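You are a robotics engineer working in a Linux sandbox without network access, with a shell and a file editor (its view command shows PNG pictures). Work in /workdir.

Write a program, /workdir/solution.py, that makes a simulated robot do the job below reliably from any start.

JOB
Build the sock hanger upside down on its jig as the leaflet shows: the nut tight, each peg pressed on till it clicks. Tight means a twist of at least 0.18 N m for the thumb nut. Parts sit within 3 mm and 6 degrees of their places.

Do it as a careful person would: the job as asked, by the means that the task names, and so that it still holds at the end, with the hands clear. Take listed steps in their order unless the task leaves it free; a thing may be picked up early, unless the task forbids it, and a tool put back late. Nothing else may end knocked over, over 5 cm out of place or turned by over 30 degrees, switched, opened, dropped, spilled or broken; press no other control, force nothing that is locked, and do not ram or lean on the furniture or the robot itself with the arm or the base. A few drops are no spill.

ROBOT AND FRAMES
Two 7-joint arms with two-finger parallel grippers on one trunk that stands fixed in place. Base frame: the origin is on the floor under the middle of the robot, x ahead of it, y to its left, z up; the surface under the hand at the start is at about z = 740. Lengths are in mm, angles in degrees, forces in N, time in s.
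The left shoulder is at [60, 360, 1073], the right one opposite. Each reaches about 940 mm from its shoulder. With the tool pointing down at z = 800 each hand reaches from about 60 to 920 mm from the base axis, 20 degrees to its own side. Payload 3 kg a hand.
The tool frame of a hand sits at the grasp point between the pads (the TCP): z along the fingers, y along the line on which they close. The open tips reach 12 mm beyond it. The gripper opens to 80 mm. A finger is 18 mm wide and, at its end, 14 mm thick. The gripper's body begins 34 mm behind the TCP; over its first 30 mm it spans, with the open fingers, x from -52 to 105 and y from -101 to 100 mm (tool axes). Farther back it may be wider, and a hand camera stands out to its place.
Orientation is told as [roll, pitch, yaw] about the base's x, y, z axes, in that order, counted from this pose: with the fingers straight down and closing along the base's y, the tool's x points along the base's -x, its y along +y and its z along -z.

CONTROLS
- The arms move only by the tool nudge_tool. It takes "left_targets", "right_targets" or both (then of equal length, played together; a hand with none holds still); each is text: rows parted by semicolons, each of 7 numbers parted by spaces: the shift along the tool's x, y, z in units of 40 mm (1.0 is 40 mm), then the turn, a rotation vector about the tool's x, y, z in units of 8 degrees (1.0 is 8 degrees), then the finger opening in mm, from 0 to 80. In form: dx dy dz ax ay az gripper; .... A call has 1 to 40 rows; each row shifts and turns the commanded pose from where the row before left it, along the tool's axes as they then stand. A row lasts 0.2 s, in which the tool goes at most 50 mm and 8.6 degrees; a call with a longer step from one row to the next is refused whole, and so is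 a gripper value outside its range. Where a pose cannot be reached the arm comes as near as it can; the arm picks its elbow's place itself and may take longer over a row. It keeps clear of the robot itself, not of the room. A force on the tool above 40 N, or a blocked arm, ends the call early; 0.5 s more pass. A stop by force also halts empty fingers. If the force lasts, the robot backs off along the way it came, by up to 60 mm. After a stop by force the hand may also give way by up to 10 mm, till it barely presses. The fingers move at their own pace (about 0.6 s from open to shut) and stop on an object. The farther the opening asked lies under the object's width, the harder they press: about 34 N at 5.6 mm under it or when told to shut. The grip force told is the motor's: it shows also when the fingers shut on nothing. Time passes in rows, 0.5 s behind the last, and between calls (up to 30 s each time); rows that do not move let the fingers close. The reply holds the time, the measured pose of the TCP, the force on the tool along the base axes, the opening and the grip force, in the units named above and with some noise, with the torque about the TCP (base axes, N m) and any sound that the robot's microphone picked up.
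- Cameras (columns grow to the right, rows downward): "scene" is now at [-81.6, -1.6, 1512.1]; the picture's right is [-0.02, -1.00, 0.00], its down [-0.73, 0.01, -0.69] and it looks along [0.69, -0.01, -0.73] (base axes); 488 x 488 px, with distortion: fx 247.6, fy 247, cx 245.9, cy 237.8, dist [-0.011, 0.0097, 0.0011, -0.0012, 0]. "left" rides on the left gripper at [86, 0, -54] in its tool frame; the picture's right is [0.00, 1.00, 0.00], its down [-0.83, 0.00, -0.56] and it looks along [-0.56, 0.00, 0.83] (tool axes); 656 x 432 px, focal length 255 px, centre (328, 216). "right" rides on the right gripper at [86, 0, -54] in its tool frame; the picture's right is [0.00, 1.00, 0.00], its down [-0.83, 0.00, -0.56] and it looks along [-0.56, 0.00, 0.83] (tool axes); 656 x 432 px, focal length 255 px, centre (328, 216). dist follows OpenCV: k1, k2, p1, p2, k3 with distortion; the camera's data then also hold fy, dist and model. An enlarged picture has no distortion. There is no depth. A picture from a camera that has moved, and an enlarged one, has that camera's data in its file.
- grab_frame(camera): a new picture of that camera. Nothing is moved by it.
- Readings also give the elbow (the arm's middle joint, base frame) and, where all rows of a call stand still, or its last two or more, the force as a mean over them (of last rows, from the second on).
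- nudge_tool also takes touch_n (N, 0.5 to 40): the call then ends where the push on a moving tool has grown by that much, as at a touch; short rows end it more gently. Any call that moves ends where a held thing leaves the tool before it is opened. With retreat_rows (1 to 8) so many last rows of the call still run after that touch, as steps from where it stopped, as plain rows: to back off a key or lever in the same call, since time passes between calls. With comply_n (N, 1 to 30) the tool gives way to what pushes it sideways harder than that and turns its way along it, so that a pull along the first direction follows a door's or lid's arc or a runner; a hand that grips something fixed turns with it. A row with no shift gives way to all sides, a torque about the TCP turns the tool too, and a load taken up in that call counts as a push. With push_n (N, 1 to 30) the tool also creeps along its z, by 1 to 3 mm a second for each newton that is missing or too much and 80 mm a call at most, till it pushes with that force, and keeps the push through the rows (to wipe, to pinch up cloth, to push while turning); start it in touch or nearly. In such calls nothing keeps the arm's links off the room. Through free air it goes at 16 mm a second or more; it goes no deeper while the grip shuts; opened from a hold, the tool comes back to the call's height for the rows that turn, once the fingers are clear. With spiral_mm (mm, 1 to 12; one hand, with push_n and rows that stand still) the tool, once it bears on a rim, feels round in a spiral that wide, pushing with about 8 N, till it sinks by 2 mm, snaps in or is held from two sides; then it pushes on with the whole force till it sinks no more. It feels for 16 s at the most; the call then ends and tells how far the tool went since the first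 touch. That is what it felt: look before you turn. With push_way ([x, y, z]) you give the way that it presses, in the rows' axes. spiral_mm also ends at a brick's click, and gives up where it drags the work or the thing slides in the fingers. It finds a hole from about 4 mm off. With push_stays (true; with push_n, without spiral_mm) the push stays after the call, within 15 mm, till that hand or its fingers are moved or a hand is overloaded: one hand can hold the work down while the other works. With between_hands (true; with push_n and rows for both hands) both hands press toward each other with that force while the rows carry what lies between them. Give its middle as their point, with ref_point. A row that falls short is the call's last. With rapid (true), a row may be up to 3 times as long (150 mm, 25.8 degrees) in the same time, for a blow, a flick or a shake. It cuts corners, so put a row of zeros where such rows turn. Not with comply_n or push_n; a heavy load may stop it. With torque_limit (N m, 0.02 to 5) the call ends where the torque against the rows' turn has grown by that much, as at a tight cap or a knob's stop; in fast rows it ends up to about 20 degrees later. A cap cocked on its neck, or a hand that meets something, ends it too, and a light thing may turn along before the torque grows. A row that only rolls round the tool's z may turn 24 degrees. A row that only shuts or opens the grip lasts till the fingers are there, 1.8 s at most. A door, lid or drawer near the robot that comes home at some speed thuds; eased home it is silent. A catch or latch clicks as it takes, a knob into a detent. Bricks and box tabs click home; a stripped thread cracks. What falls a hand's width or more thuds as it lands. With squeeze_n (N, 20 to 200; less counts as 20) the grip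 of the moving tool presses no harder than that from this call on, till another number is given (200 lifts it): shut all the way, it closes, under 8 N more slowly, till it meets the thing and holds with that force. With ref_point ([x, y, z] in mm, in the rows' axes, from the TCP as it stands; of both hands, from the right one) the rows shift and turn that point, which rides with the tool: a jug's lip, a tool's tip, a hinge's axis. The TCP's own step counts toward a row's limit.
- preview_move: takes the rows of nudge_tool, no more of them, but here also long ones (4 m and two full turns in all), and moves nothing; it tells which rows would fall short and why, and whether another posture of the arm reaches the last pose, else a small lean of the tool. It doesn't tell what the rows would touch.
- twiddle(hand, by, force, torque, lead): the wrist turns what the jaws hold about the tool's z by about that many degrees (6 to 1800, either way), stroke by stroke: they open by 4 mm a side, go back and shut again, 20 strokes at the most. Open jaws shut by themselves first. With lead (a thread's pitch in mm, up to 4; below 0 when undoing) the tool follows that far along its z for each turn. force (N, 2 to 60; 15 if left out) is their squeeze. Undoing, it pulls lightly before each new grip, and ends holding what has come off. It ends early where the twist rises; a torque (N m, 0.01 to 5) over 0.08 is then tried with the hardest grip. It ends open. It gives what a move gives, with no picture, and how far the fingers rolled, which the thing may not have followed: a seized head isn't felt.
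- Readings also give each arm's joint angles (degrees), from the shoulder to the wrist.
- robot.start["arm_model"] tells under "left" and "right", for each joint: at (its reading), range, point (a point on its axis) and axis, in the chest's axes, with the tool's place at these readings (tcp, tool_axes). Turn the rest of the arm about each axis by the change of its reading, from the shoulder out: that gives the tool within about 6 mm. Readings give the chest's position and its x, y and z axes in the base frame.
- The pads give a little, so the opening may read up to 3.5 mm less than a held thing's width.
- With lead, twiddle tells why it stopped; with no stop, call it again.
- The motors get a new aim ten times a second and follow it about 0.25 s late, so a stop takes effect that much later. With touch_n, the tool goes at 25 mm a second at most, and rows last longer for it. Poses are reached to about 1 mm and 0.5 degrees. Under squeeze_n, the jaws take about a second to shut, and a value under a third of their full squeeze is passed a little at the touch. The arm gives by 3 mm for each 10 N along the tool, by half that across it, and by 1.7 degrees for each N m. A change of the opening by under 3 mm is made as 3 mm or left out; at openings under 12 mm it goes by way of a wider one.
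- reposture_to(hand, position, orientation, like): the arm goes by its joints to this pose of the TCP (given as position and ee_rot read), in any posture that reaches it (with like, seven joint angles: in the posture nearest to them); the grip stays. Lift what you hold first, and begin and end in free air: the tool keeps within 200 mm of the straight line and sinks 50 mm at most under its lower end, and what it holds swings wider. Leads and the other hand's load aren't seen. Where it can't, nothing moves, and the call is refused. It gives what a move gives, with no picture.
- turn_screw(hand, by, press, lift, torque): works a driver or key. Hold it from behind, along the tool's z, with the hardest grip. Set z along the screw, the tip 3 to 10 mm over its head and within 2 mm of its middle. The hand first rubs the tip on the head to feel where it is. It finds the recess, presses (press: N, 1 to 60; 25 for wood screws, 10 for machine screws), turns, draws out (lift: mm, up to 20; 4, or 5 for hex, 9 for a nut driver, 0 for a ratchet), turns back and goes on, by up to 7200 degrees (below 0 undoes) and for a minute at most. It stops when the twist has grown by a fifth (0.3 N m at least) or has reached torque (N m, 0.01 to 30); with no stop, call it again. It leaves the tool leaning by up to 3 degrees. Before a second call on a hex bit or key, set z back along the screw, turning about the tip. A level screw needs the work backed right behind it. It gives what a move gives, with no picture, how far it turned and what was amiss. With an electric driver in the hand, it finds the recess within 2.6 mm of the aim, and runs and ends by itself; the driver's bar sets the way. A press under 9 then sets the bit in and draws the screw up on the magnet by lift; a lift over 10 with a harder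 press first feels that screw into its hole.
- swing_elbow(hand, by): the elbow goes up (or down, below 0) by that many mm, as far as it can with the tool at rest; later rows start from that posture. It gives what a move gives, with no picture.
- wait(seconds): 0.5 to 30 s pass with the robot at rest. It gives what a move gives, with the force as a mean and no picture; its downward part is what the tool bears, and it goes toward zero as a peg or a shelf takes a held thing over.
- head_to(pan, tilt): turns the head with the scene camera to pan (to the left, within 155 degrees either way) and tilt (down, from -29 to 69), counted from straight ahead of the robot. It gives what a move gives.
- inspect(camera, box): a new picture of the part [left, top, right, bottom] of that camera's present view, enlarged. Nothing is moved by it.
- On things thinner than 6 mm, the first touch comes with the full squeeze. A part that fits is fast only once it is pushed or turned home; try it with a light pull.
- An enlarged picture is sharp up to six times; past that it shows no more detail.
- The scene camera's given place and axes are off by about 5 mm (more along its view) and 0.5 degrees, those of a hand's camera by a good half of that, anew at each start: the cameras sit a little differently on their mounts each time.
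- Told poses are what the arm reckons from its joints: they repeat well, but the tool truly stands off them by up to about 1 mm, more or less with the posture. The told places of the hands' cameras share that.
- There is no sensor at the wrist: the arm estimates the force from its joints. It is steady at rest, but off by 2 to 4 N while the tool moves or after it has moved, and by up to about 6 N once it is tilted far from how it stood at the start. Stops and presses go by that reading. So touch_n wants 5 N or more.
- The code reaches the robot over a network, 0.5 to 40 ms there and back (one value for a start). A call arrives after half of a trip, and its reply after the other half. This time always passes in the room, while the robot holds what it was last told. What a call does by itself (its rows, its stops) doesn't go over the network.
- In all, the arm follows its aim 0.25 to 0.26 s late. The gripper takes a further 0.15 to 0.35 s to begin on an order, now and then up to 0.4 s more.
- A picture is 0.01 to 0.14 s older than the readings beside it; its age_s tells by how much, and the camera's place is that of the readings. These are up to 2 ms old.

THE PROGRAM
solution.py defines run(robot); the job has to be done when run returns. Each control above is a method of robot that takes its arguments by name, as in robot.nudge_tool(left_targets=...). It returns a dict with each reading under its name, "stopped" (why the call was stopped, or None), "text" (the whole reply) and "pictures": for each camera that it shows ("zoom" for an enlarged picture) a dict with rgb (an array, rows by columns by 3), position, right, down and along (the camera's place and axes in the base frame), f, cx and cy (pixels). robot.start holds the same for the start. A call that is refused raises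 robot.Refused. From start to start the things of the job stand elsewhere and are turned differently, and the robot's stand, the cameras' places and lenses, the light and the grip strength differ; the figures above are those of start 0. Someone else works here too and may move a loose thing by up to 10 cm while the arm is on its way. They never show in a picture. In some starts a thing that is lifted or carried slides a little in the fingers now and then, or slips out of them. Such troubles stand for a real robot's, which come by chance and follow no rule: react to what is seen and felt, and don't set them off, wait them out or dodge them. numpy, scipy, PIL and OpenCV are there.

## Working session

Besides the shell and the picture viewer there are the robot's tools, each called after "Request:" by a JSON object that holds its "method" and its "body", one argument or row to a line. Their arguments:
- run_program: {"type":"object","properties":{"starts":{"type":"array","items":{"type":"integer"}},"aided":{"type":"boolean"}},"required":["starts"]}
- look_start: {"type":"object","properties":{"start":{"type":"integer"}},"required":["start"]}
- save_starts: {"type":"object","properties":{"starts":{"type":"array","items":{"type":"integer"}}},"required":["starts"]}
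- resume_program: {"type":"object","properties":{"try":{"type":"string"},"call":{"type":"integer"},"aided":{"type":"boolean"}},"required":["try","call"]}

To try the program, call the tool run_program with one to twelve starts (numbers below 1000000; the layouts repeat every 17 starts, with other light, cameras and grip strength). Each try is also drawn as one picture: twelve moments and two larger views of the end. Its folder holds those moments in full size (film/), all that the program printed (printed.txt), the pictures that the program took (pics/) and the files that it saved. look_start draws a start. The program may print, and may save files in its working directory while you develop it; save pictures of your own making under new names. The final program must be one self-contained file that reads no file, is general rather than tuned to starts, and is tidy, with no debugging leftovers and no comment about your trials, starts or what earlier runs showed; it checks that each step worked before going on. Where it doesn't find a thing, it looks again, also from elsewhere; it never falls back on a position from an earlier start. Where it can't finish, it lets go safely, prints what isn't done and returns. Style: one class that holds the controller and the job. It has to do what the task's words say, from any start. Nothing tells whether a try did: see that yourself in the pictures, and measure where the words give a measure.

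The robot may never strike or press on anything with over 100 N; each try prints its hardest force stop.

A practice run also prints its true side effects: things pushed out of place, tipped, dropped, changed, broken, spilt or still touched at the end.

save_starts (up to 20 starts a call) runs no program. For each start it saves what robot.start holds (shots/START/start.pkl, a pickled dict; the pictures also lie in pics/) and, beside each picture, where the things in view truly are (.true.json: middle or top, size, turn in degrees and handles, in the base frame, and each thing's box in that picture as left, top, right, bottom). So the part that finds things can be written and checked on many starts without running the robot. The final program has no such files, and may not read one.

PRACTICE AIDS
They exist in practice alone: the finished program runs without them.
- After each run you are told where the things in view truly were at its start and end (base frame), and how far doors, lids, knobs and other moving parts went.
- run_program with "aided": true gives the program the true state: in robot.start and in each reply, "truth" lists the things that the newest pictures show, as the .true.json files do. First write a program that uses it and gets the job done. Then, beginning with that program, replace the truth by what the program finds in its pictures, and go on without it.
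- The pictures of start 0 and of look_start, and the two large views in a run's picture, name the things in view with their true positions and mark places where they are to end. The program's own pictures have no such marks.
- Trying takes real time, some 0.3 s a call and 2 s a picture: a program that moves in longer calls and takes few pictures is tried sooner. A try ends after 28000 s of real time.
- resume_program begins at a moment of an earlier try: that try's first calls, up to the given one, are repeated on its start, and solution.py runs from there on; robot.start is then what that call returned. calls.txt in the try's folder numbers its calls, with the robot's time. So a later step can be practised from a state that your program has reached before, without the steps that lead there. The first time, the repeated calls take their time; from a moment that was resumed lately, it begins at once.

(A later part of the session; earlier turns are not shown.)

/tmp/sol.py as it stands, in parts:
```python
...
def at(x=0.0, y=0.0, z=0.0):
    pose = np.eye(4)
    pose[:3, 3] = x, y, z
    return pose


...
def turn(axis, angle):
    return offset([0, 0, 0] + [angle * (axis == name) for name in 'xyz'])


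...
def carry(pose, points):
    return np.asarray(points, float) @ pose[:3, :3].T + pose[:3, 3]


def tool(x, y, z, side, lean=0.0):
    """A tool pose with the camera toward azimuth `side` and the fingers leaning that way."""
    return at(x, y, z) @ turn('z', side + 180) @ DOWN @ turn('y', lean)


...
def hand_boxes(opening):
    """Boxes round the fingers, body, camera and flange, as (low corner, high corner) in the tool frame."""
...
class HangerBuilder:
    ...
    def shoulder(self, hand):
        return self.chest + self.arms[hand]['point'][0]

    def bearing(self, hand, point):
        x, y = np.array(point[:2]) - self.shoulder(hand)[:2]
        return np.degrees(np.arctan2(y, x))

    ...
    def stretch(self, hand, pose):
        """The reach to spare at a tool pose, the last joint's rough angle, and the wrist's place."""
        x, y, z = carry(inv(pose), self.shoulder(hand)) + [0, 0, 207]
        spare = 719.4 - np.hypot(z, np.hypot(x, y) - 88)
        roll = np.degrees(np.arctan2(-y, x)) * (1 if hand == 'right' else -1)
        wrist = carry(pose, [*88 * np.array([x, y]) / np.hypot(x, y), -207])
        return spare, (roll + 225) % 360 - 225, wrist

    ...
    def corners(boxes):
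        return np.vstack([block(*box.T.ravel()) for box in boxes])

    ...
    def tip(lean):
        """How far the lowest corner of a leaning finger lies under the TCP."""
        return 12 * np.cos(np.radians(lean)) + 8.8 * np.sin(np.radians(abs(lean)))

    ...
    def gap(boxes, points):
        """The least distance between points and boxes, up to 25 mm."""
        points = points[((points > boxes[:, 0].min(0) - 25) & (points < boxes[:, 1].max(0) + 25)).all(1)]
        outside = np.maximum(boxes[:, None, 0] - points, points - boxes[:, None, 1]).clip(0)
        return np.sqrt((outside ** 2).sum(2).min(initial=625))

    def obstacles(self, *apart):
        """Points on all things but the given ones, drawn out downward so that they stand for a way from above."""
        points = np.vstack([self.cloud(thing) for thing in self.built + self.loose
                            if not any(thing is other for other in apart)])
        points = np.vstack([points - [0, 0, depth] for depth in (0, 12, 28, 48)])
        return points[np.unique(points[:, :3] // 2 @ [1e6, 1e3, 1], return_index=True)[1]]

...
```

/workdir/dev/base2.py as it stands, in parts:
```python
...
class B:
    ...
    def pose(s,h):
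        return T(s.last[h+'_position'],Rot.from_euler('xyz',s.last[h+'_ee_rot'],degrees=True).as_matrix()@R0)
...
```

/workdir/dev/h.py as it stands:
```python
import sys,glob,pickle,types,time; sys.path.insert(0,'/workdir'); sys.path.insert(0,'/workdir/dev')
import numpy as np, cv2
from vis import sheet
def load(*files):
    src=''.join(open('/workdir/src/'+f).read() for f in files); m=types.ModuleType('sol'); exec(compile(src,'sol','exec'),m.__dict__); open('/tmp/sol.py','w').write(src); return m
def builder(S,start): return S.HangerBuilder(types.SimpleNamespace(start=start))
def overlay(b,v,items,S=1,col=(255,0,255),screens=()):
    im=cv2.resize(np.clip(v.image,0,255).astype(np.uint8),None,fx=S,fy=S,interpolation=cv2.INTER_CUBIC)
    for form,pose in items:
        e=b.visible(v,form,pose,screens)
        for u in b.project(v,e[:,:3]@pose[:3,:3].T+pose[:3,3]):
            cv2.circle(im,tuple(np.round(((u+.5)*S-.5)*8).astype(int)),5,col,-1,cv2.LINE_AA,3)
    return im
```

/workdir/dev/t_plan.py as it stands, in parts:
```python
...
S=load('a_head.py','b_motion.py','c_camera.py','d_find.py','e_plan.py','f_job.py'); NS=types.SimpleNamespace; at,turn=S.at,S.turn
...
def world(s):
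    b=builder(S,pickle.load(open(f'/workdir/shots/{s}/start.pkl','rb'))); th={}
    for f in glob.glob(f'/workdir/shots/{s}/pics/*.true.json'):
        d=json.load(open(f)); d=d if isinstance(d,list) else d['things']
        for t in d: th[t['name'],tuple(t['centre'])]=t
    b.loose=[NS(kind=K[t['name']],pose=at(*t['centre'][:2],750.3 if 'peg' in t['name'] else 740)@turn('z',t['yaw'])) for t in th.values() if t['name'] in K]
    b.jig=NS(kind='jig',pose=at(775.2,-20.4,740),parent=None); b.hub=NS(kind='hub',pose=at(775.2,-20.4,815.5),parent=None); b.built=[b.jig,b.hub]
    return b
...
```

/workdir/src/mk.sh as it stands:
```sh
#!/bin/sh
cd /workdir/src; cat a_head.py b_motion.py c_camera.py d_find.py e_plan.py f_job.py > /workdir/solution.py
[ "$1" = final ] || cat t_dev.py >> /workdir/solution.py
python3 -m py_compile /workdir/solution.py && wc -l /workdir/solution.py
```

```bash
cd /workdir/dev; export OMP_NUM_THREADS=1; cat > /tmp/q.py <<'E'
import sys; sys.path.insert(0,'/workdir/dev')
from t_plan import *
for s in range(17):
  b=world(s)
  for k in ('nut','disc'):
    t=[t for t in b.loose if t.kind==k][0]
    o=[]
    for lean in (20,27,33,38,42,46,52,58):
        p=S.tool(*t.pose[:2,3],740+1.5+b.tip(lean),b.bearing('left',t.pose[:3,3]),lean); sp,roll,w=b.stretch('left',p)
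        o.append('%d:%d/%d'%(lean,sp,S.carry(p,b.corners(S.hand_boxes(40)[:6]))[:,2].min()-740))
    print(s,k,t.pose[:2,3],b.shoulder('left').round(),*o)
E
python3 /tmp/q.py
```

```text
0 nut [895. 129.] [  60.  360. 1073.] 20:-9/40 27:4/34 33:13/27 38:18/21 42:20/16 46:21/11 52:20/3 58:15/-3
0 disc [881. 286.] [  60.  360. 1073.] 20:31/40 27:44/34 33:53/27 38:58/21 42:60/16 46:61/11 52:59/3 58:54/-3
1 nut [903. 158.] [  60.  360. 1073.] 20:-10/40 27:3/34 33:12/27 38:17/21 42:20/16 46:21/11 52:20/3 58:15/-3
1 disc [882. 269.] [  60.  360. 1073.] 20:28/40 27:42/34 33:51/27 38:55/21 42:57/16 46:58/11 52:56/3 58:51/-3
2 nut [841. 118.] [  60.  360. 1073.] 20:37/40 27:51/34 33:60/27 38:64/21 42:66/16 46:67/11 52:65/3 58:60/-3
2 disc [818. 332.] [  60.  360. 1073.] 20:95/40 27:108/34 33:116/27 38:120/21 42:122/16 46:122/11 52:119/3 58:113/-3
3 nut [902. 101.] [  60.  360. 1073.] 20:-23/40 27:-9/34 33:0/27 38:4/21 42:7/16 46:8/11 52:7/3 58:2/-3
3 disc [884. 309.] [  60.  360. 1073.] 20:30/40 27:43/34 33:52/27 38:57/21 42:59/16 46:60/11 52:58/3 58:53/-3
4 nut [882. 117.] [  60.  360. 1073.] 20:0/40 27:13/34 33:21/27 38:27/21 42:29/16 46:30/11 52:28/3 58:24/-3
4 disc [938. 282.] [  60.  360. 1073.] 20:-24/40 27:-10/34 33:-1/27 38:3/21 42:6/16 46:7/11 52:6/3 58:2/-3
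5 nut [912. 129.] [  60.  360. 1073.] 20:-25/40 27:-11/34 33:-2/27 38:2/21 42:4/16 46:6/11 52:5/3 58:0/-3
5 disc [886. 267.] [  60.  360. 1073.] 20:24/40 27:38/34 33:46/27 38:51/21 42:53/16 46:54/11 52:52/3 58:47/-3
6 nut [879. 121.] [  60.  360. 1073.] 20:3/40 27:17/34 33:26/27 38:31/21 42:33/16 46:34/11 52:32/3 58:28/-3
6 disc [845. 331.] [  60.  360. 1073.] 20:69/40 27:82/34 33:90/27 38:95/21 42:97/16 46:97/11 52:94/3 58:89/-3
7 nut [848.  98.] [  60.  360. 1073.] 20:25/40 27:39/34 33:48/27 38:52/21 42:55/16 46:55/11 52:54/3 58:48/-3
7 disc [915. 260.] [  60.  360. 1073.] 20:-4/40 27:9/34 33:18/27 38:23/21 42:26/16 46:27/11 52:25/3 58:21/-3
8 nut [863. 173.] [  60.  360. 1073.] 20:31/40 27:44/34 33:53/27 38:58/21 42:60/16 46:60/11 52:59/3 58:53/-3
8 disc [768. 332.] [  60.  360. 1073.] 20:143/40 27:155/34 33:163/27 38:166/21 42:167/16 46:167/11 52:163/3 58:156/-3
9 nut [833.  92.] [  60.  360. 1073.] 20:37/40 27:51/34 33:59/27 38:64/21 42:66/16 46:66/11 52:65/3 58:59/-3
9 disc [927. 295.] [  60.  360. 1073.] 20:-12/40 27:1/34 33:10/27 38:15/21 42:17/16 46:18/11 52:17/3 58:13/-3
10 nut [811. 136.] [  60.  360. 1073.] 20:70/40 27:84/34 33:92/27 38:96/21 42:98/16 46:98/11 52:96/3 58:90/-3
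10 disc [910. 281.] [  60.  360. 1073.] 20:2/40 27:16/34 33:25/27 38:30/21 42:32/16 46:33/11 52:32/3 58:27/-3
11 nut [805. 134.] [  60.  360. 1073.] 20:76/40 27:89/34 33:97/27 38:101/21 42:103/16 46:103/11 52:101/3 58:95/-3
11 disc [890. 292.] [  60.  360. 1073.] 20:23/40 27:36/34 33:45/27 38:50/21 42:52/16 46:53/11 52:51/3 58:46/-3
12 nut [909. 208.] [  60.  360. 1073.] 20:-5/40 27:8/34 33:16/27 38:21/21 42:24/16 46:25/11 52:24/3 58:19/-3
12 disc [860. 324.] [  60.  360. 1073.] 20:54/40 27:67/34 33:76/27 38:80/21 42:82/16 46:83/11 52:80/3 58:75/-3
13 nut [879.  76.] [  60.  360. 1073.] 20:-10/40 27:3/34 33:12/27 38:17/21 42:20/16 46:21/11 52:20/3 58:15/-3
13 disc [837. 295.] [  60.  360. 1073.] 20:74/40 27:88/34 33:96/27 38:100/21 42:102/16 46:102/11 52:100/3 58:94/-3
14 nut [901. 177.] [  60.  360. 1073.] 20:-4/40 27:9/34 33:18/27 38:23/21 42:26/16 46:27/11 52:25/3 58:21/-3
14 disc [877. 279.] [  60.  360. 1073.] 20:34/40 27:48/34 33:56/27 38:61/21 42:63/16 46:64/11 52:62/3 58:57/-3
15 nut [884. 136.] [  60.  360. 1073.] 20:2/40 27:16/34 33:25/27 38:30/21 42:32/16 46:33/11 52:32/3 58:27/-3
15 disc [891. 285.] [  60.  360. 1073.] 20:21/40 27:35/34 33:44/27 38:48/21 42:51/16 46:51/11 52:50/3 58:45/-3
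16 nut [870. 190.] [  60.  360. 1073.] 20:28/40 27:41/34 33:50/27 38:55/21 42:57/16 46:58/11 52:56/3 58:51/-3
16 disc [937. 257.] [  60.  360. 1073.] 20:-25/40 27:-11/34 33:-2/27 38:2/21 42:5/16 46:6/11 52:5/3 58:0/-3
```

```bash
cd /workdir/dev; export OMP_NUM_THREADS=1; cat > /tmp/q.py <<'E'
import sys; sys.path.insert(0,'/workdir/dev')
from t_plan import *
from numpy.linalg import inv,norm
for s in (3,7,9,13,2):
  b=world(s)
  t=[t for t in b.loose if t.kind=='nut'][0]
  b.loose=[x for x in b.loose if x.kind not in('arm','disc')]
  for witharms in (0,1):
    if witharms: b.built+=[NS(kind='arm',pose=b.hub.pose@turn('z',a)@at(69)) for a in (0,90,180,270)]
    ob=b.obstacles(t); res=[]
    for hand in ('left','right'):
     for side in range(0,360,5):
      for lean in range(-20,56,3):
        p=S.tool(*t.pose[:2,3],740+1.5+b.tip(lean),side,lean); sp,roll,w=b.stretch(hand,p)
        if sp<0 or not -205<roll<119: continue
        bx=S.hand_boxes(38)
        if S.carry(p,b.corners(bx[:6]))[:,2].min()<743: continue
        g=b.gap(bx,S.carry(inv(p),ob)); gw=norm(ob-w,axis=1).min()-75
        res.append((round(min(g,gw),1),round(g,1),round(gw),hand[0],side,lean,round(sp),round(roll)))
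    res.sort(reverse=True); print(s,t.pose[:2,3],witharms,*[str(r).replace('np.float64','') for r in res[:5]],sep='\n   ')
E
python3 /tmp/q.py
```

```text
3
   [902. 101.]
   0
   ((13.5), (13.5), 16, 'l', 350, 34, 0, -169)
   ((12.2), (12.4), 12, 'l', 0, 37, 1, -152)
   ((11.5), (11.5), 18, 'l', 345, 34, 0, -177)
   ((10.7), (10.7), 20, 'l', 340, 34, 0, -185)
   ((9.6), (9.6), 13, 'l', 355, 37, 2, -160)
3
   [902. 101.]
   1
   ((7.7), (8.6), 8, 'l', 350, 34, 0, -169)
   ((7.0), (7.0), 9, 'l', 345, 34, 0, -177)
   ((6.1), (6.1), 11, 'l', 340, 34, 0, -185)
   ((4.5), (4.5), 5, 'l', 355, 37, 2, -160)
   ((4.3), (7.3), 4, 'l', 0, 37, 1, -152)
7
   [848.  98.]
   0
   ((0.0), (0.0), 86, 'l', 275, 49, 0, 88)
   ((0.0), (0.0), 84, 'l', 275, 46, 0, 90)
   ((0.0), (0.0), 83, 'l', 280, 52, 11, 89)
   ((0.0), (0.0), 83, 'l', 275, 43, 0, 92)
   ((0.0), (0.0), 81, 'l', 280, 49, 11, 92)
7
   [848.  98.]
   1
   ((0.0), (0.0), 77, 'l', 275, 49, 0, 88)
   ((0.0), (0.0), 75, 'l', 280, 52, 11, 89)
   ((0.0), (0.0), 75, 'l', 275, 46, 0, 90)
   ((0.0), (0.0), 74, 'l', 275, 43, 0, 92)
   ((0.0), (0.0), 73, 'l', 280, 49, 11, 92)
9
   [833.  92.]
   0
   ((0.0), (0.0), 89, 'l', 270, 52, 1, 84)
   ((0.0), (0.0), 87, 'l', 270, 49, 2, 85)
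   ((0.0), (0.0), 86, 'l', 270, 46, 3, 87)
   ((0.0), (0.0), 85, 'l', 275, 52, 13, 87)
   ((0.0), (0.0), 84, 'l', 275, 49, 13, 88)
9
   [833.  92.]
   1
   ((0.0), (0.0), 81, 'l', 270, 52, 1, 84)
   ((0.0), (0.0), 79, 'l', 270, 49, 2, 85)
   ((0.0), (0.0), 77, 'l', 275, 52, 13, 87)
   ((0.0), (0.0), 77, 'l', 270, 46, 3, 87)
   ((0.0), (0.0), 75, 'l', 275, 49, 13, 88)
13
   [879.  76.]
   0
   ((0.0), (0.0), 40, 'l', 295, 46, 0, 107)
   ((0.0), (0.0), 39, 'l', 295, 52, 3, 101)
   ((0.0), (0.0), 39, 'l', 295, 49, 2, 104)
   ((0.0), (0.0), 36, 'l', 300, 40, 2, 118)
   ((0.0), (0.0), 35, 'l', 300, 43, 4, 115)
13
   [879.  76.]
   1
   ((0.0), (0.0), 31, 'l', 295, 52, 3, 101)
   ((0.0), (0.0), 31, 'l', 295, 49, 2, 104)
   ((0.0), (0.0), 30, 'l', 295, 46, 0, 107)
   ((0.0), (0.0), 27, 'l', 300, 40, 2, 118)
   ((0.0), (0.0), 26, 'l', 345, 52, 20, -168)
2
   [841. 118.]
   0
   ((11.1), (11.1), 102, 'l', 280, 52, 20, 88)
   ((11.0), (11.0), 106, 'l', 275, 52, 9, 85)
   ((11.0), (11.0), 104, 'l', 275, 49, 10, 87)
   ((11.0), (11.0), 102, 'l', 275, 46, 10, 89)
   ((11.0), (11.0), 100, 'l', 275, 43, 10, 91)
2
   [841. 118.]
   1
   ((11.0), (11.0), 98, 'l', 275, 52, 9, 85)
   ((11.0), (11.0), 96, 'l', 275, 49, 10, 87)
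   ((10.4), (10.4), 92, 'l', 270, 40, 0, 89)
   ((10.4), (10.4), 90, 'l', 270, 37, 0, 90)
   ((10.1), (10.1), 93, 'l', 275, 46, 10, 89)
```

Request:
{"method": "look_start", "body": {
  "start": 9
}}

```text
t: 0.0
left_position: [642.4, 136.0, 1081.4]
left_ee_rot: [0.0, 0.1, 0.0]
left_force: [0.0, 0.0, 0.0]
left_wrist_torque: [0.0, 0.0, 0.0]
left_grip_width: 80.0
left_grip_force: 0.0
left_joint angles: [16.8, 12.8, 4.6, 100.2, -1.0, 67.1, 21.7]
left_elbow: [202.1, 310.0, 1363.0]
right_position: [556.2, -302.9, 1129.9]
right_ee_rot: [0.0, 0.0, 0.0]
right_force: [0.0, 0.0, 0.0]
right_wrist_torque: [0.0, 0.0, 0.0]
right_grip_width: 80.0
right_grip_force: 0.0
right_joint angles: [2.6, -10.5, 3.7, 121.7, 0.7, 68.8, 6.0]
right_elbow: [82.9, -354.0, 1398.9]
chest position: [0.0, -0.0, 1073.0]
chest axes: [[1.0, 0.0, 0.0], [0.0, 1.0, 0.0], [0.0, 0.0, 1.0]]
head pan, tilt: [-3.3, 47.4]
pictures: runs/016_start9/pics/000_scene.png, runs/016_start9/pics/000_right.png, runs/016_start9/pics/000_left.png
```

```bash
cd /workdir; ls runs/015_start9/pics runs/015_start9/film; cat dev/mont.py; cat dev/logsheet.py; grep -n "def sheet" -A14 dev/vis.py
```

```text
runs/015_start9/film:
00_0s.png
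01_0s.png
02_10s.png
03_10s.png
04_16s.png
05_16s.png
06_25s.png
07_25s.png
08_32s.png
09_32s.png
10_34s.png
11_34s.png

runs/015_start9/pics:
000_left.json
000_left.png
000_right.json
000_right.png
000_scene.json
000_scene.png
006_zoom.json
006_zoom.png
007_zoom.json
007_zoom.png
008_right.json
008_right.png
012_right.json
012_right.png
020_zoom.json
020_zoom.png
021_zoom.json
021_zoom.png
022_left.json
022_left.png
import sys,glob
from PIL import Image, ImageDraw
# usage: mont.py cols rot files...
cols=int(sys.argv[1]); rot=int(sys.argv[2]); fs=sys.argv[3:]
ims=[Image.open(f).convert('RGB').rotate(rot) for f in fs]
w=max(i.size[0] for i in ims); h=max(i.size[1] for i in ims)
W=Image.new('RGB',(w*cols,h*((len(ims)+cols-1)//cols)))
for k,(i,f) in enumerate(zip(ims,fs)):
    ImageDraw.Draw(i).text((3,3),f.split('/')[-1],fill=(255,0,255))
    W.paste(i,((k%cols)*w,(k//cols)*h))
W.save('/tmp/m.png')
import sys,pickle; sys.path.insert(0,'/workdir/dev')
from vis import sheet
import glob
L=pickle.load(open(glob.glob(f'/workdir/runs/{sys.argv[1]}*/log.pkl')[0],'rb'))
sel=[int(a) for a in sys.argv[2:]] or range(len(L))
sheet([(L[i]['zoom'][0] if L[i]['zoom'] else L[i]['pic'])['rgb'] for i in sel])
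print([L[i]['name'] for i in sel])
83:def sheet(ims,cols=3,f='/tmp/m.png',flip=True):
84-    from PIL import Image
85-    h=max(i.shape[0] for i in ims);w=max(i.shape[1] for i in ims)
86-    W=Image.new('RGB',(w*cols,h*((len(ims)+cols-1)//cols)))
87-    for k,a in enumerate(ims): W.paste(Image.fromarray(a[::-1,::-1] if flip else a),((k%cols)*w,(k//cols)*h))
88-    W.save(f)
89-def shapefit(views,build,x0,prior,names,reaches=(12,8,5,3,2,2),mount=None,others=None,pv=0.4):
90-    """build(x)-> list of solids (point arrays) ; edges are carried by vertex index so that shape can vary"""
91-    x0=np.array(x0,float); n=len(x0); nv=len(views)
92-    x=np.r_[x0,np.zeros(6),np.zeros(3*nv)]; xp=x.copy()
93-    sig=np.r_[prior,mount if mount is not None else [2,2,2,.2,.2,.2],np.full(3*nv,pv)]
94-    def cam(x,k): return dict(views[k],C=T(x[n+6+3*k:n+9+3*k])@views[k]['C']@delta(x[n:n+6]))
95-    for reach in reaches:
96-        S,Hs=build(x[:n]); m=model(S,Hs); allp=np.vstack(list(S)+list(Hs))
97-        # each sample as a blend of two vertices
```

```bash
cd /workdir; python3 dev/mont.py 2 180 runs/016_start9/pics/000_left.png runs/015_start9/pics/012_right.png runs/015_start9/pics/022_left.png runs/015_start9/pics/008_right.png
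```

```text
(no output)
```

View /tmp/m.png

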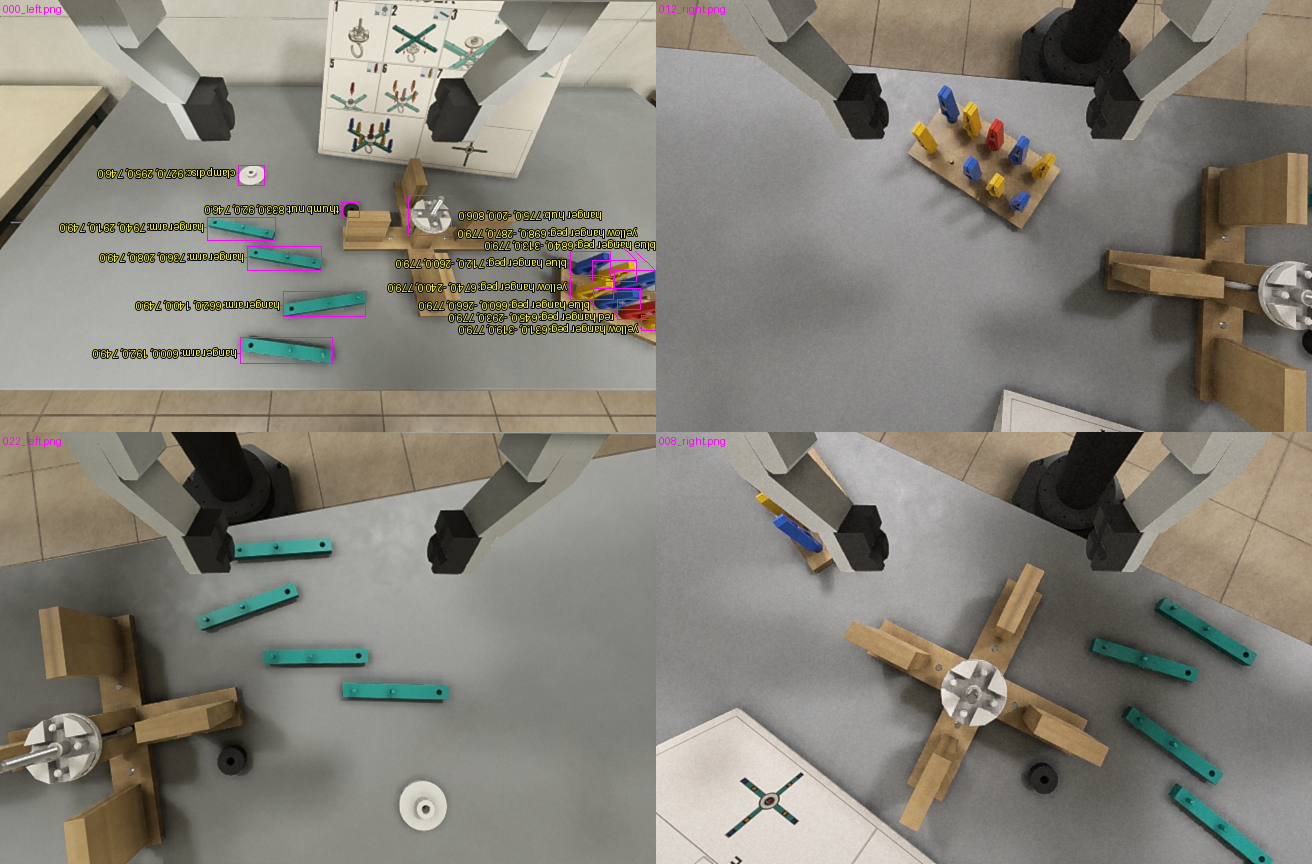

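```bash
cd /workdir/dev; export OMP_NUM_THREADS=1; cat > /tmp/q.py <<'E'
import sys; sys.path.insert(0,'/workdir/dev')
from t_plan import *
from numpy.linalg import inv,norm
for s in (3,7,9,13):
  b=world(s)
  t=[t for t in b.loose if t.kind=='nut'][0]
  b.loose=[x for x in b.loose if x.kind not in('arm','disc')]
  for witharms in (0,1):
    if witharms: b.built+=[NS(kind='arm',pose=b.hub.pose@turn('z',a)@at(69)) for a in (0,90,180,270)]
    ob=b.obstacles(t); res=[]
    for hand in ('left',):
     for side in list(range(250,360,5))+list(range(0,30,5)):
      for lean in range(-20,56,3):
       for off,up in ((0,1.5),(0,5),(4,1.5),(4,4),(7,1.5)):
        p=at(*t.pose[:2,3],740)@turn('z',side)@S.tool(-off,0,up+b.tip(lean),0,lean); sp,roll,w=b.stretch(hand,p)
        if sp<1 or not -205<roll<119: continue
        bx=S.hand_boxes(38)
        if S.carry(p,b.corners(bx[:6]))[:,2].min()<743: continue
        gs=[b.gap(bx[i:i+1],S.carry(inv(p),ob)) for i in range(6)]; g=b.gap(bx,S.carry(inv(p),ob)); gw=norm(ob-w,axis=1).min()-75
        res.append((round(min(g,gw),1),int(np.argmin(gs)),round(gw),side,lean,off,up,round(sp),round(roll)))
    res.sort(reverse=True); print(s,t.pose[:2,3],witharms,*[str(r).replace('np.float64','') for r in res[:4]],sep='\n   ')
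E
python3 /tmp/q.py
```

```text
3
   [902. 101.]
   0
   ((15.0), 5, 25, 345, 31, 4, 4, 1, -177)
   ((14.7), 1, 19, 350, 34, 0, 5, 1, -169)
   ((13.6), 1, 27, 340, 31, 4, 4, 1, -184)
   ((13.5), 5, 20, 345, 34, 0, 5, 1, -177)
3
   [902. 101.]
   1
   ((11.1), 5, 13, 355, 31, 7, 1.5, 2, -162)
   ((10.8), 5, 16, 345, 31, 4, 4, 1, -177)
   ((10.1), 5, 10, 0, 34, 4, 4, 2, -153)
   ((10.0), 5, 10, 350, 34, 0, 5, 1, -169)
7
   [848.  98.]
   0
   ((6.8), 0, 94, 275, 52, 7, 1.5, 1, 86)
   ((4.9), 0, 92, 275, 49, 7, 1.5, 2, 88)
   ((4.5), 0, 92, 275, 52, 4, 4, 1, 86)
   ((3.3), 0, 91, 275, 49, 4, 4, 2, 88)
7
   [848.  98.]
   1
   ((2.9), 0, 86, 275, 52, 7, 1.5, 1, 86)
   ((1.0), 0, 84, 275, 49, 7, 1.5, 2, 88)
   ((0.4), 0, 84, 275, 52, 4, 4, 1, 86)
   ((0.0), 2, 52, 355, 10, 4, 4, 3, -165)
9
   [833.  92.]
   0
   ((1.4), 0, 95, 270, 52, 7, 1.5, 3, 83)
   ((0.3), 0, 93, 270, 49, 7, 1.5, 4, 85)
   ((0.0), 2, 70, 15, 7, 4, 4, 3, -144)
   ((0.0), 2, 70, 10, 7, 4, 4, 4, -149)
9
   [833.  92.]
   1
   ((0.0), 2, 57, 5, 7, 0, 5, 2, -155)
   ((0.0), 2, 54, 5, 7, 0, 1.5, 1, -155)
   ((0.0), 1, 58, 0, 7, 4, 4, 6, -160)
   ((0.0), 1, 57, 25, 10, 4, 4, 6, -132)
13
   [879.  76.]
   0
   ((1.4), 0, 32, 335, 28, 4, 4, 10, -188)
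   ((1.0), 1, 34, 335, 25, 7, 1.5, 7, -188)
   ((0.4), 1, 30, 335, 28, 4, 1.5, 9, -188)
   ((0.2), 0, 27, 335, 31, 0, 5, 11, -189)
13
   [879.  76.]
   1
   ((0.0), 1, 32, 335, 52, 7, 1.5, 27, -198)
   ((0.0), 1, 30, 340, 52, 4, 4, 25, -183)
   ((0.0), 1, 30, 340, 52, 4, 1.5, 24, -183)
   ((0.0), 1, 29, 340, 49, 7, 1.5, 28, -182)
```

```bash
cd /workdir/dev; export OMP_NUM_THREADS=1; cat > /tmp/q.py <<'E'
import sys; sys.path.insert(0,'/workdir/dev')
from t_plan import *
from numpy.linalg import inv,norm
for s in map(int,sys.argv[1:]):
  b=world(s)
  t=[t for t in b.loose if t.kind=='nut'][0]
  b.loose=[x for x in b.loose if x.kind not in('arm','disc')]
  for witharms in (0,1):
    if witharms: b.built+=[NS(kind='arm',pose=b.hub.pose@turn('z',a)@at(69)) for a in (0,90,180,270)]
    ob=b.obstacles(t); ob=ob[norm(ob[:,:2]-t.pose[:2,3],axis=1)<260]
    for mode,pt in (('top',[0,0,12]),('side',[0,-20,3])):
      res=[]
      for op in (0,80):
        bx=S.hand_boxes(op); cs=b.corners(bx); fing=b.corners(bx[6:])
        for side in range(0,360,10):
          for lean in range(-20,56,6):
            for roll in range(-40,41,8):
                p=S.tool(0,0,0,side,lean)@turn('x',roll); f=S.carry(p,fing); low=f[f[:,2]<f[:,2].min()+.01].mean(0)
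                p=at(*t.pose[:3,3]+pt-low)@p
                sp,ro,w=b.stretch('left',p)
                if sp<2 or not -200<ro<115 or S.carry(p,cs[:48])[:,2].min()<743: continue
                g=b.gap(bx,S.carry(inv(p),ob)); gw=norm(ob-w,axis=1).min()-75
                res.append((round(min(g,gw),1),op,side,lean,roll,round(sp),round(ro)))
      res.sort(reverse=True); print(s,t.pose[:2,3],witharms,mode,*[str(r).replace('np.float64','') for r in res[:4]],sep=' ')
E
python3 /tmp/q.py 7 9 > /tmp/a.txt & python3 /tmp/q.py 13 3; wait; cat /tmp/a.txt
```

```text
13 [879.  76.] 0 top ((25.0), 80, 350, 22, 8, 3, -166) ((18.8), 0, 30, 10, -32, 5, -145) ((17.6), 80, 0, 22, 8, 6, -154) ((17.3), 80, 350, 28, 8, 17, -164)
13 [879.  76.] 0 side ((12.2), 80, 340, 28, 8, 3, -176) ((8.9), 80, 350, 28, 8, 9, -162) ((6.3), 80, 330, 28, 16, 3, -180) ((5.4), 80, 0, 28, 8, 11, -149)
13 [879.  76.] 1 top ((21.3), 80, 350, 22, 8, 3, -166) ((15.0), 80, 0, 22, 8, 6, -154) ((12.0), 0, 30, 10, -32, 5, -145) ((10.6), 0, 350, 28, -24, 10, -193)
13 [879.  76.] 1 side ((7.4), 80, 340, 28, 8, 3, -176) ((5.4), 80, 0, 28, 8, 11, -149) ((5.3), 80, 350, 28, 8, 9, -162) ((2.7), 80, 340, 28, 16, 6, -167)
3 [902. 101.] 0 top ((25.0), 80, 350, 28, 8, 2, -167) ((25.0), 80, 350, 28, -32, 2, -199) ((25.0), 80, 10, 28, 8, 6, -142) ((25.0), 80, 0, 28, 8, 5, -154)
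3 [902. 101.] 0 side ((16.6), 80, 350, 34, 8, 6, -162) ((16.6), 80, 0, 34, 16, 4, -141) ((16.6), 80, 0, 34, 8, 9, -148) ((14.3), 80, 340, 34, 16, 4, -167)
3 [902. 101.] 1 top ((25.0), 80, 350, 28, 8, 2, -167) ((25.0), 80, 10, 28, 8, 6, -142) ((25.0), 80, 0, 28, 8, 5, -154) ((24.1), 80, 0, 28, -40, 7, -197)
3 [902. 101.] 1 side ((11.9), 80, 0, 34, 16, 4, -141) ((11.9), 80, 0, 34, 8, 9, -148) ((11.7), 80, 350, 34, 8, 6, -162) ((9.0), 80, 350, 34, 16, 6, -153)
7 [848.  98.] 0 top ((21.7), 80, 0, 10, 8, 7, -160) ((21.0), 80, 30, -8, -40, 11, -147) ((20.1), 80, 30, 4, -32, 12, -144) ((20.0), 80, 180, -14, -8, 19, 22)
7 [848.  98.] 0 side ((11.2), 80, 170, -14, -8, 9, 12) ((10.1), 80, 30, 4, -40, 18, -150) ((9.8), 80, 20, 4, -40, 12, -160) ((9.0), 80, 30, -8, -40, 4, -146)
7 [848.  98.] 1 top ((19.5), 80, 30, -8, -40, 11, -147) ((17.4), 80, 30, 4, -32, 12, -144) ((16.3), 80, 180, -14, -8, 19, 22) ((16.1), 80, 0, 10, 8, 7, -160)
7 [848.  98.] 1 side ((7.8), 80, 30, 4, -32, 5, -142) ((7.6), 80, 20, 4, -40, 12, -160) ((7.5), 80, 30, -8, -40, 4, -146) ((7.3), 80, 20, -2, -40, 8, -158)
9 [833.  92.] 0 top ((16.3), 80, 260, 52, -8, 3, 78) ((16.0), 80, 260, 46, -8, 6, 80) ((13.9), 80, 200, 10, 40, 8, 25) ((13.1), 80, 210, 16, 40, 7, 35)
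9 [833.  92.] 0 side ((3.1), 80, 20, -8, -40, 6, -155) ((3.0), 80, 350, 10, 8, 8, -168) ((3.0), 80, 180, -8, 40, 16, 0) ((2.5), 80, 170, -8, 40, 3, -8)
9 [833.  92.] 1 top ((12.7), 80, 260, 52, -8, 3, 78) ((12.2), 80, 260, 46, -8, 6, 80) ((11.6), 80, 180, -8, -8, 13, 20) ((9.4), 80, 0, 10, 8, 19, -159)
9 [833.  92.] 1 side ((1.7), 80, 20, -8, -40, 6, -155) ((0.5), 80, 190, 4, 40, 4, 15) ((0.0), 80, 350, 52, 24, 81, -120) ((0.0), 80, 350, 52, 16, 81, -128)
```

```bash
cd /workdir/src; ./mk.sh
```

```text
1123 /workdir/solution.py
```

Request:
{"method": "run_program", "body": {
  "starts": [0]
}}

```text
start 0: the program ran to its end; ended at 821 s after 666 calls; force stops 0; side effects: none; picture: runs/017_start0/film.png
truly, at the start (base frame, mm): hanger arm middle [607.0, 252.0, 749.0], turned -80.0 degrees; hanger arm middle [699.0, 127.0, 749.0], turned -76.0 degrees; hanger arm middle [746.0, 263.0, 749.0], turned -90.0 degrees; hanger arm middle [803.0, 126.0, 749.0], turned -82.0 degrees; clamp disc middle [881.0, 286.0, 746.0], turned -101.0 degrees; yellow hanger peg middle [765.0, -262.0, 779.0], turned -117.0 degrees; blue hanger peg middle [777.0, -335.0, 779.0], turned -117.0 degrees; yellow hanger peg middle [724.0, -342.0, 779.0], turned -117.0 degrees; blue hanger peg middle [805.0, -282.0, 779.0], turned -117.0 degrees; yellow hanger peg middle [750.0, -389.0, 779.0], turned -117.0 degrees; blue hanger peg middle [752.0, -288.0, 779.0], turned -117.0 degrees; yellow hanger peg middle [791.0, -308.0, 779.0], turned -117.0 degrees; blue hanger peg middle [711.0, -369.0, 779.0], turned -117.0 degrees; thumb nut middle [895.0, 129.0, 746.0], turned -77.0 degrees; red hanger peg middle [738.0, -315.0, 779.0], turned -117.0 degrees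; hanger hub middle [775.0, -20.0, 806.0], turned -90.0 degrees
truly, at the end (base frame, mm): hanger arm middle [774.0, -89.0, 825.0], turned -90.0 degrees; hanger arm middle [775.0, 49.0, 825.0], turned 89.0 degrees; hanger arm middle [844.0, -21.0, 825.0], turned -1.0 degrees; hanger arm middle [706.0, -20.0, 825.0], turned -180.0 degrees; clamp disc middle [774.0, -20.0, 832.0], turned -120.0 degrees; yellow hanger peg middle [765.0, -262.0, 779.0], turned -117.0 degrees; blue hanger peg middle [777.0, -335.0, 779.0], turned -117.0 degrees; yellow hanger peg middle [724.0, -342.0, 779.0], turned -117.0 degrees; blue hanger peg middle [805.0, -282.0, 779.0], turned -117.0 degrees; yellow hanger peg middle [750.0, -389.0, 779.0], turned -117.0 degrees; blue hanger peg middle [752.0, -288.0, 779.0], turned -117.0 degrees; yellow hanger peg middle [791.0, -308.0, 779.0], turned -117.0 degrees; blue hanger peg middle [711.0, -369.0, 779.0], turned -117.0 degrees; thumb nut middle [895.0, 129.0, 746.0], turned -77.0 degrees; red hanger peg middle [738.0, -315.0, 779.0], turned -117.0 degrees; peg board middle [758.0, -325.0, 749.0], turned -117.0 degrees
Trouble: the arm slipped out of the fingers
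Trouble: the disc does not sit right
Trouble: no disc was found
Trouble: no disc was found
Trouble: no disc was found
Trouble: no disc was found
Trouble: no disc was found
Trouble: no disc was found
Trouble: no disc was found
Traceback (most recent call last):
  File "solution.py", line 1120, in run
    try: b.build()
         ~~~~~~~^^
  File "solution.py", line 1052, in build
    self.fill('disc', [(hub, at(z=10))])
    ~~~~~~~~~^^^^^^^^^^^^^^^^^^^^^^^^^^^
  File "solution.py", line 1009, in fill
    self.attempt(self.fit_part, kind, seats)
    ~~~~~~~~~~~~^^^^^^^^^^^^^^^^^^^^^^^^^^^^
  File "solution.py", line 1004, in attempt
    raise RuntimeError(reason)
RuntimeError: no disc was found
```

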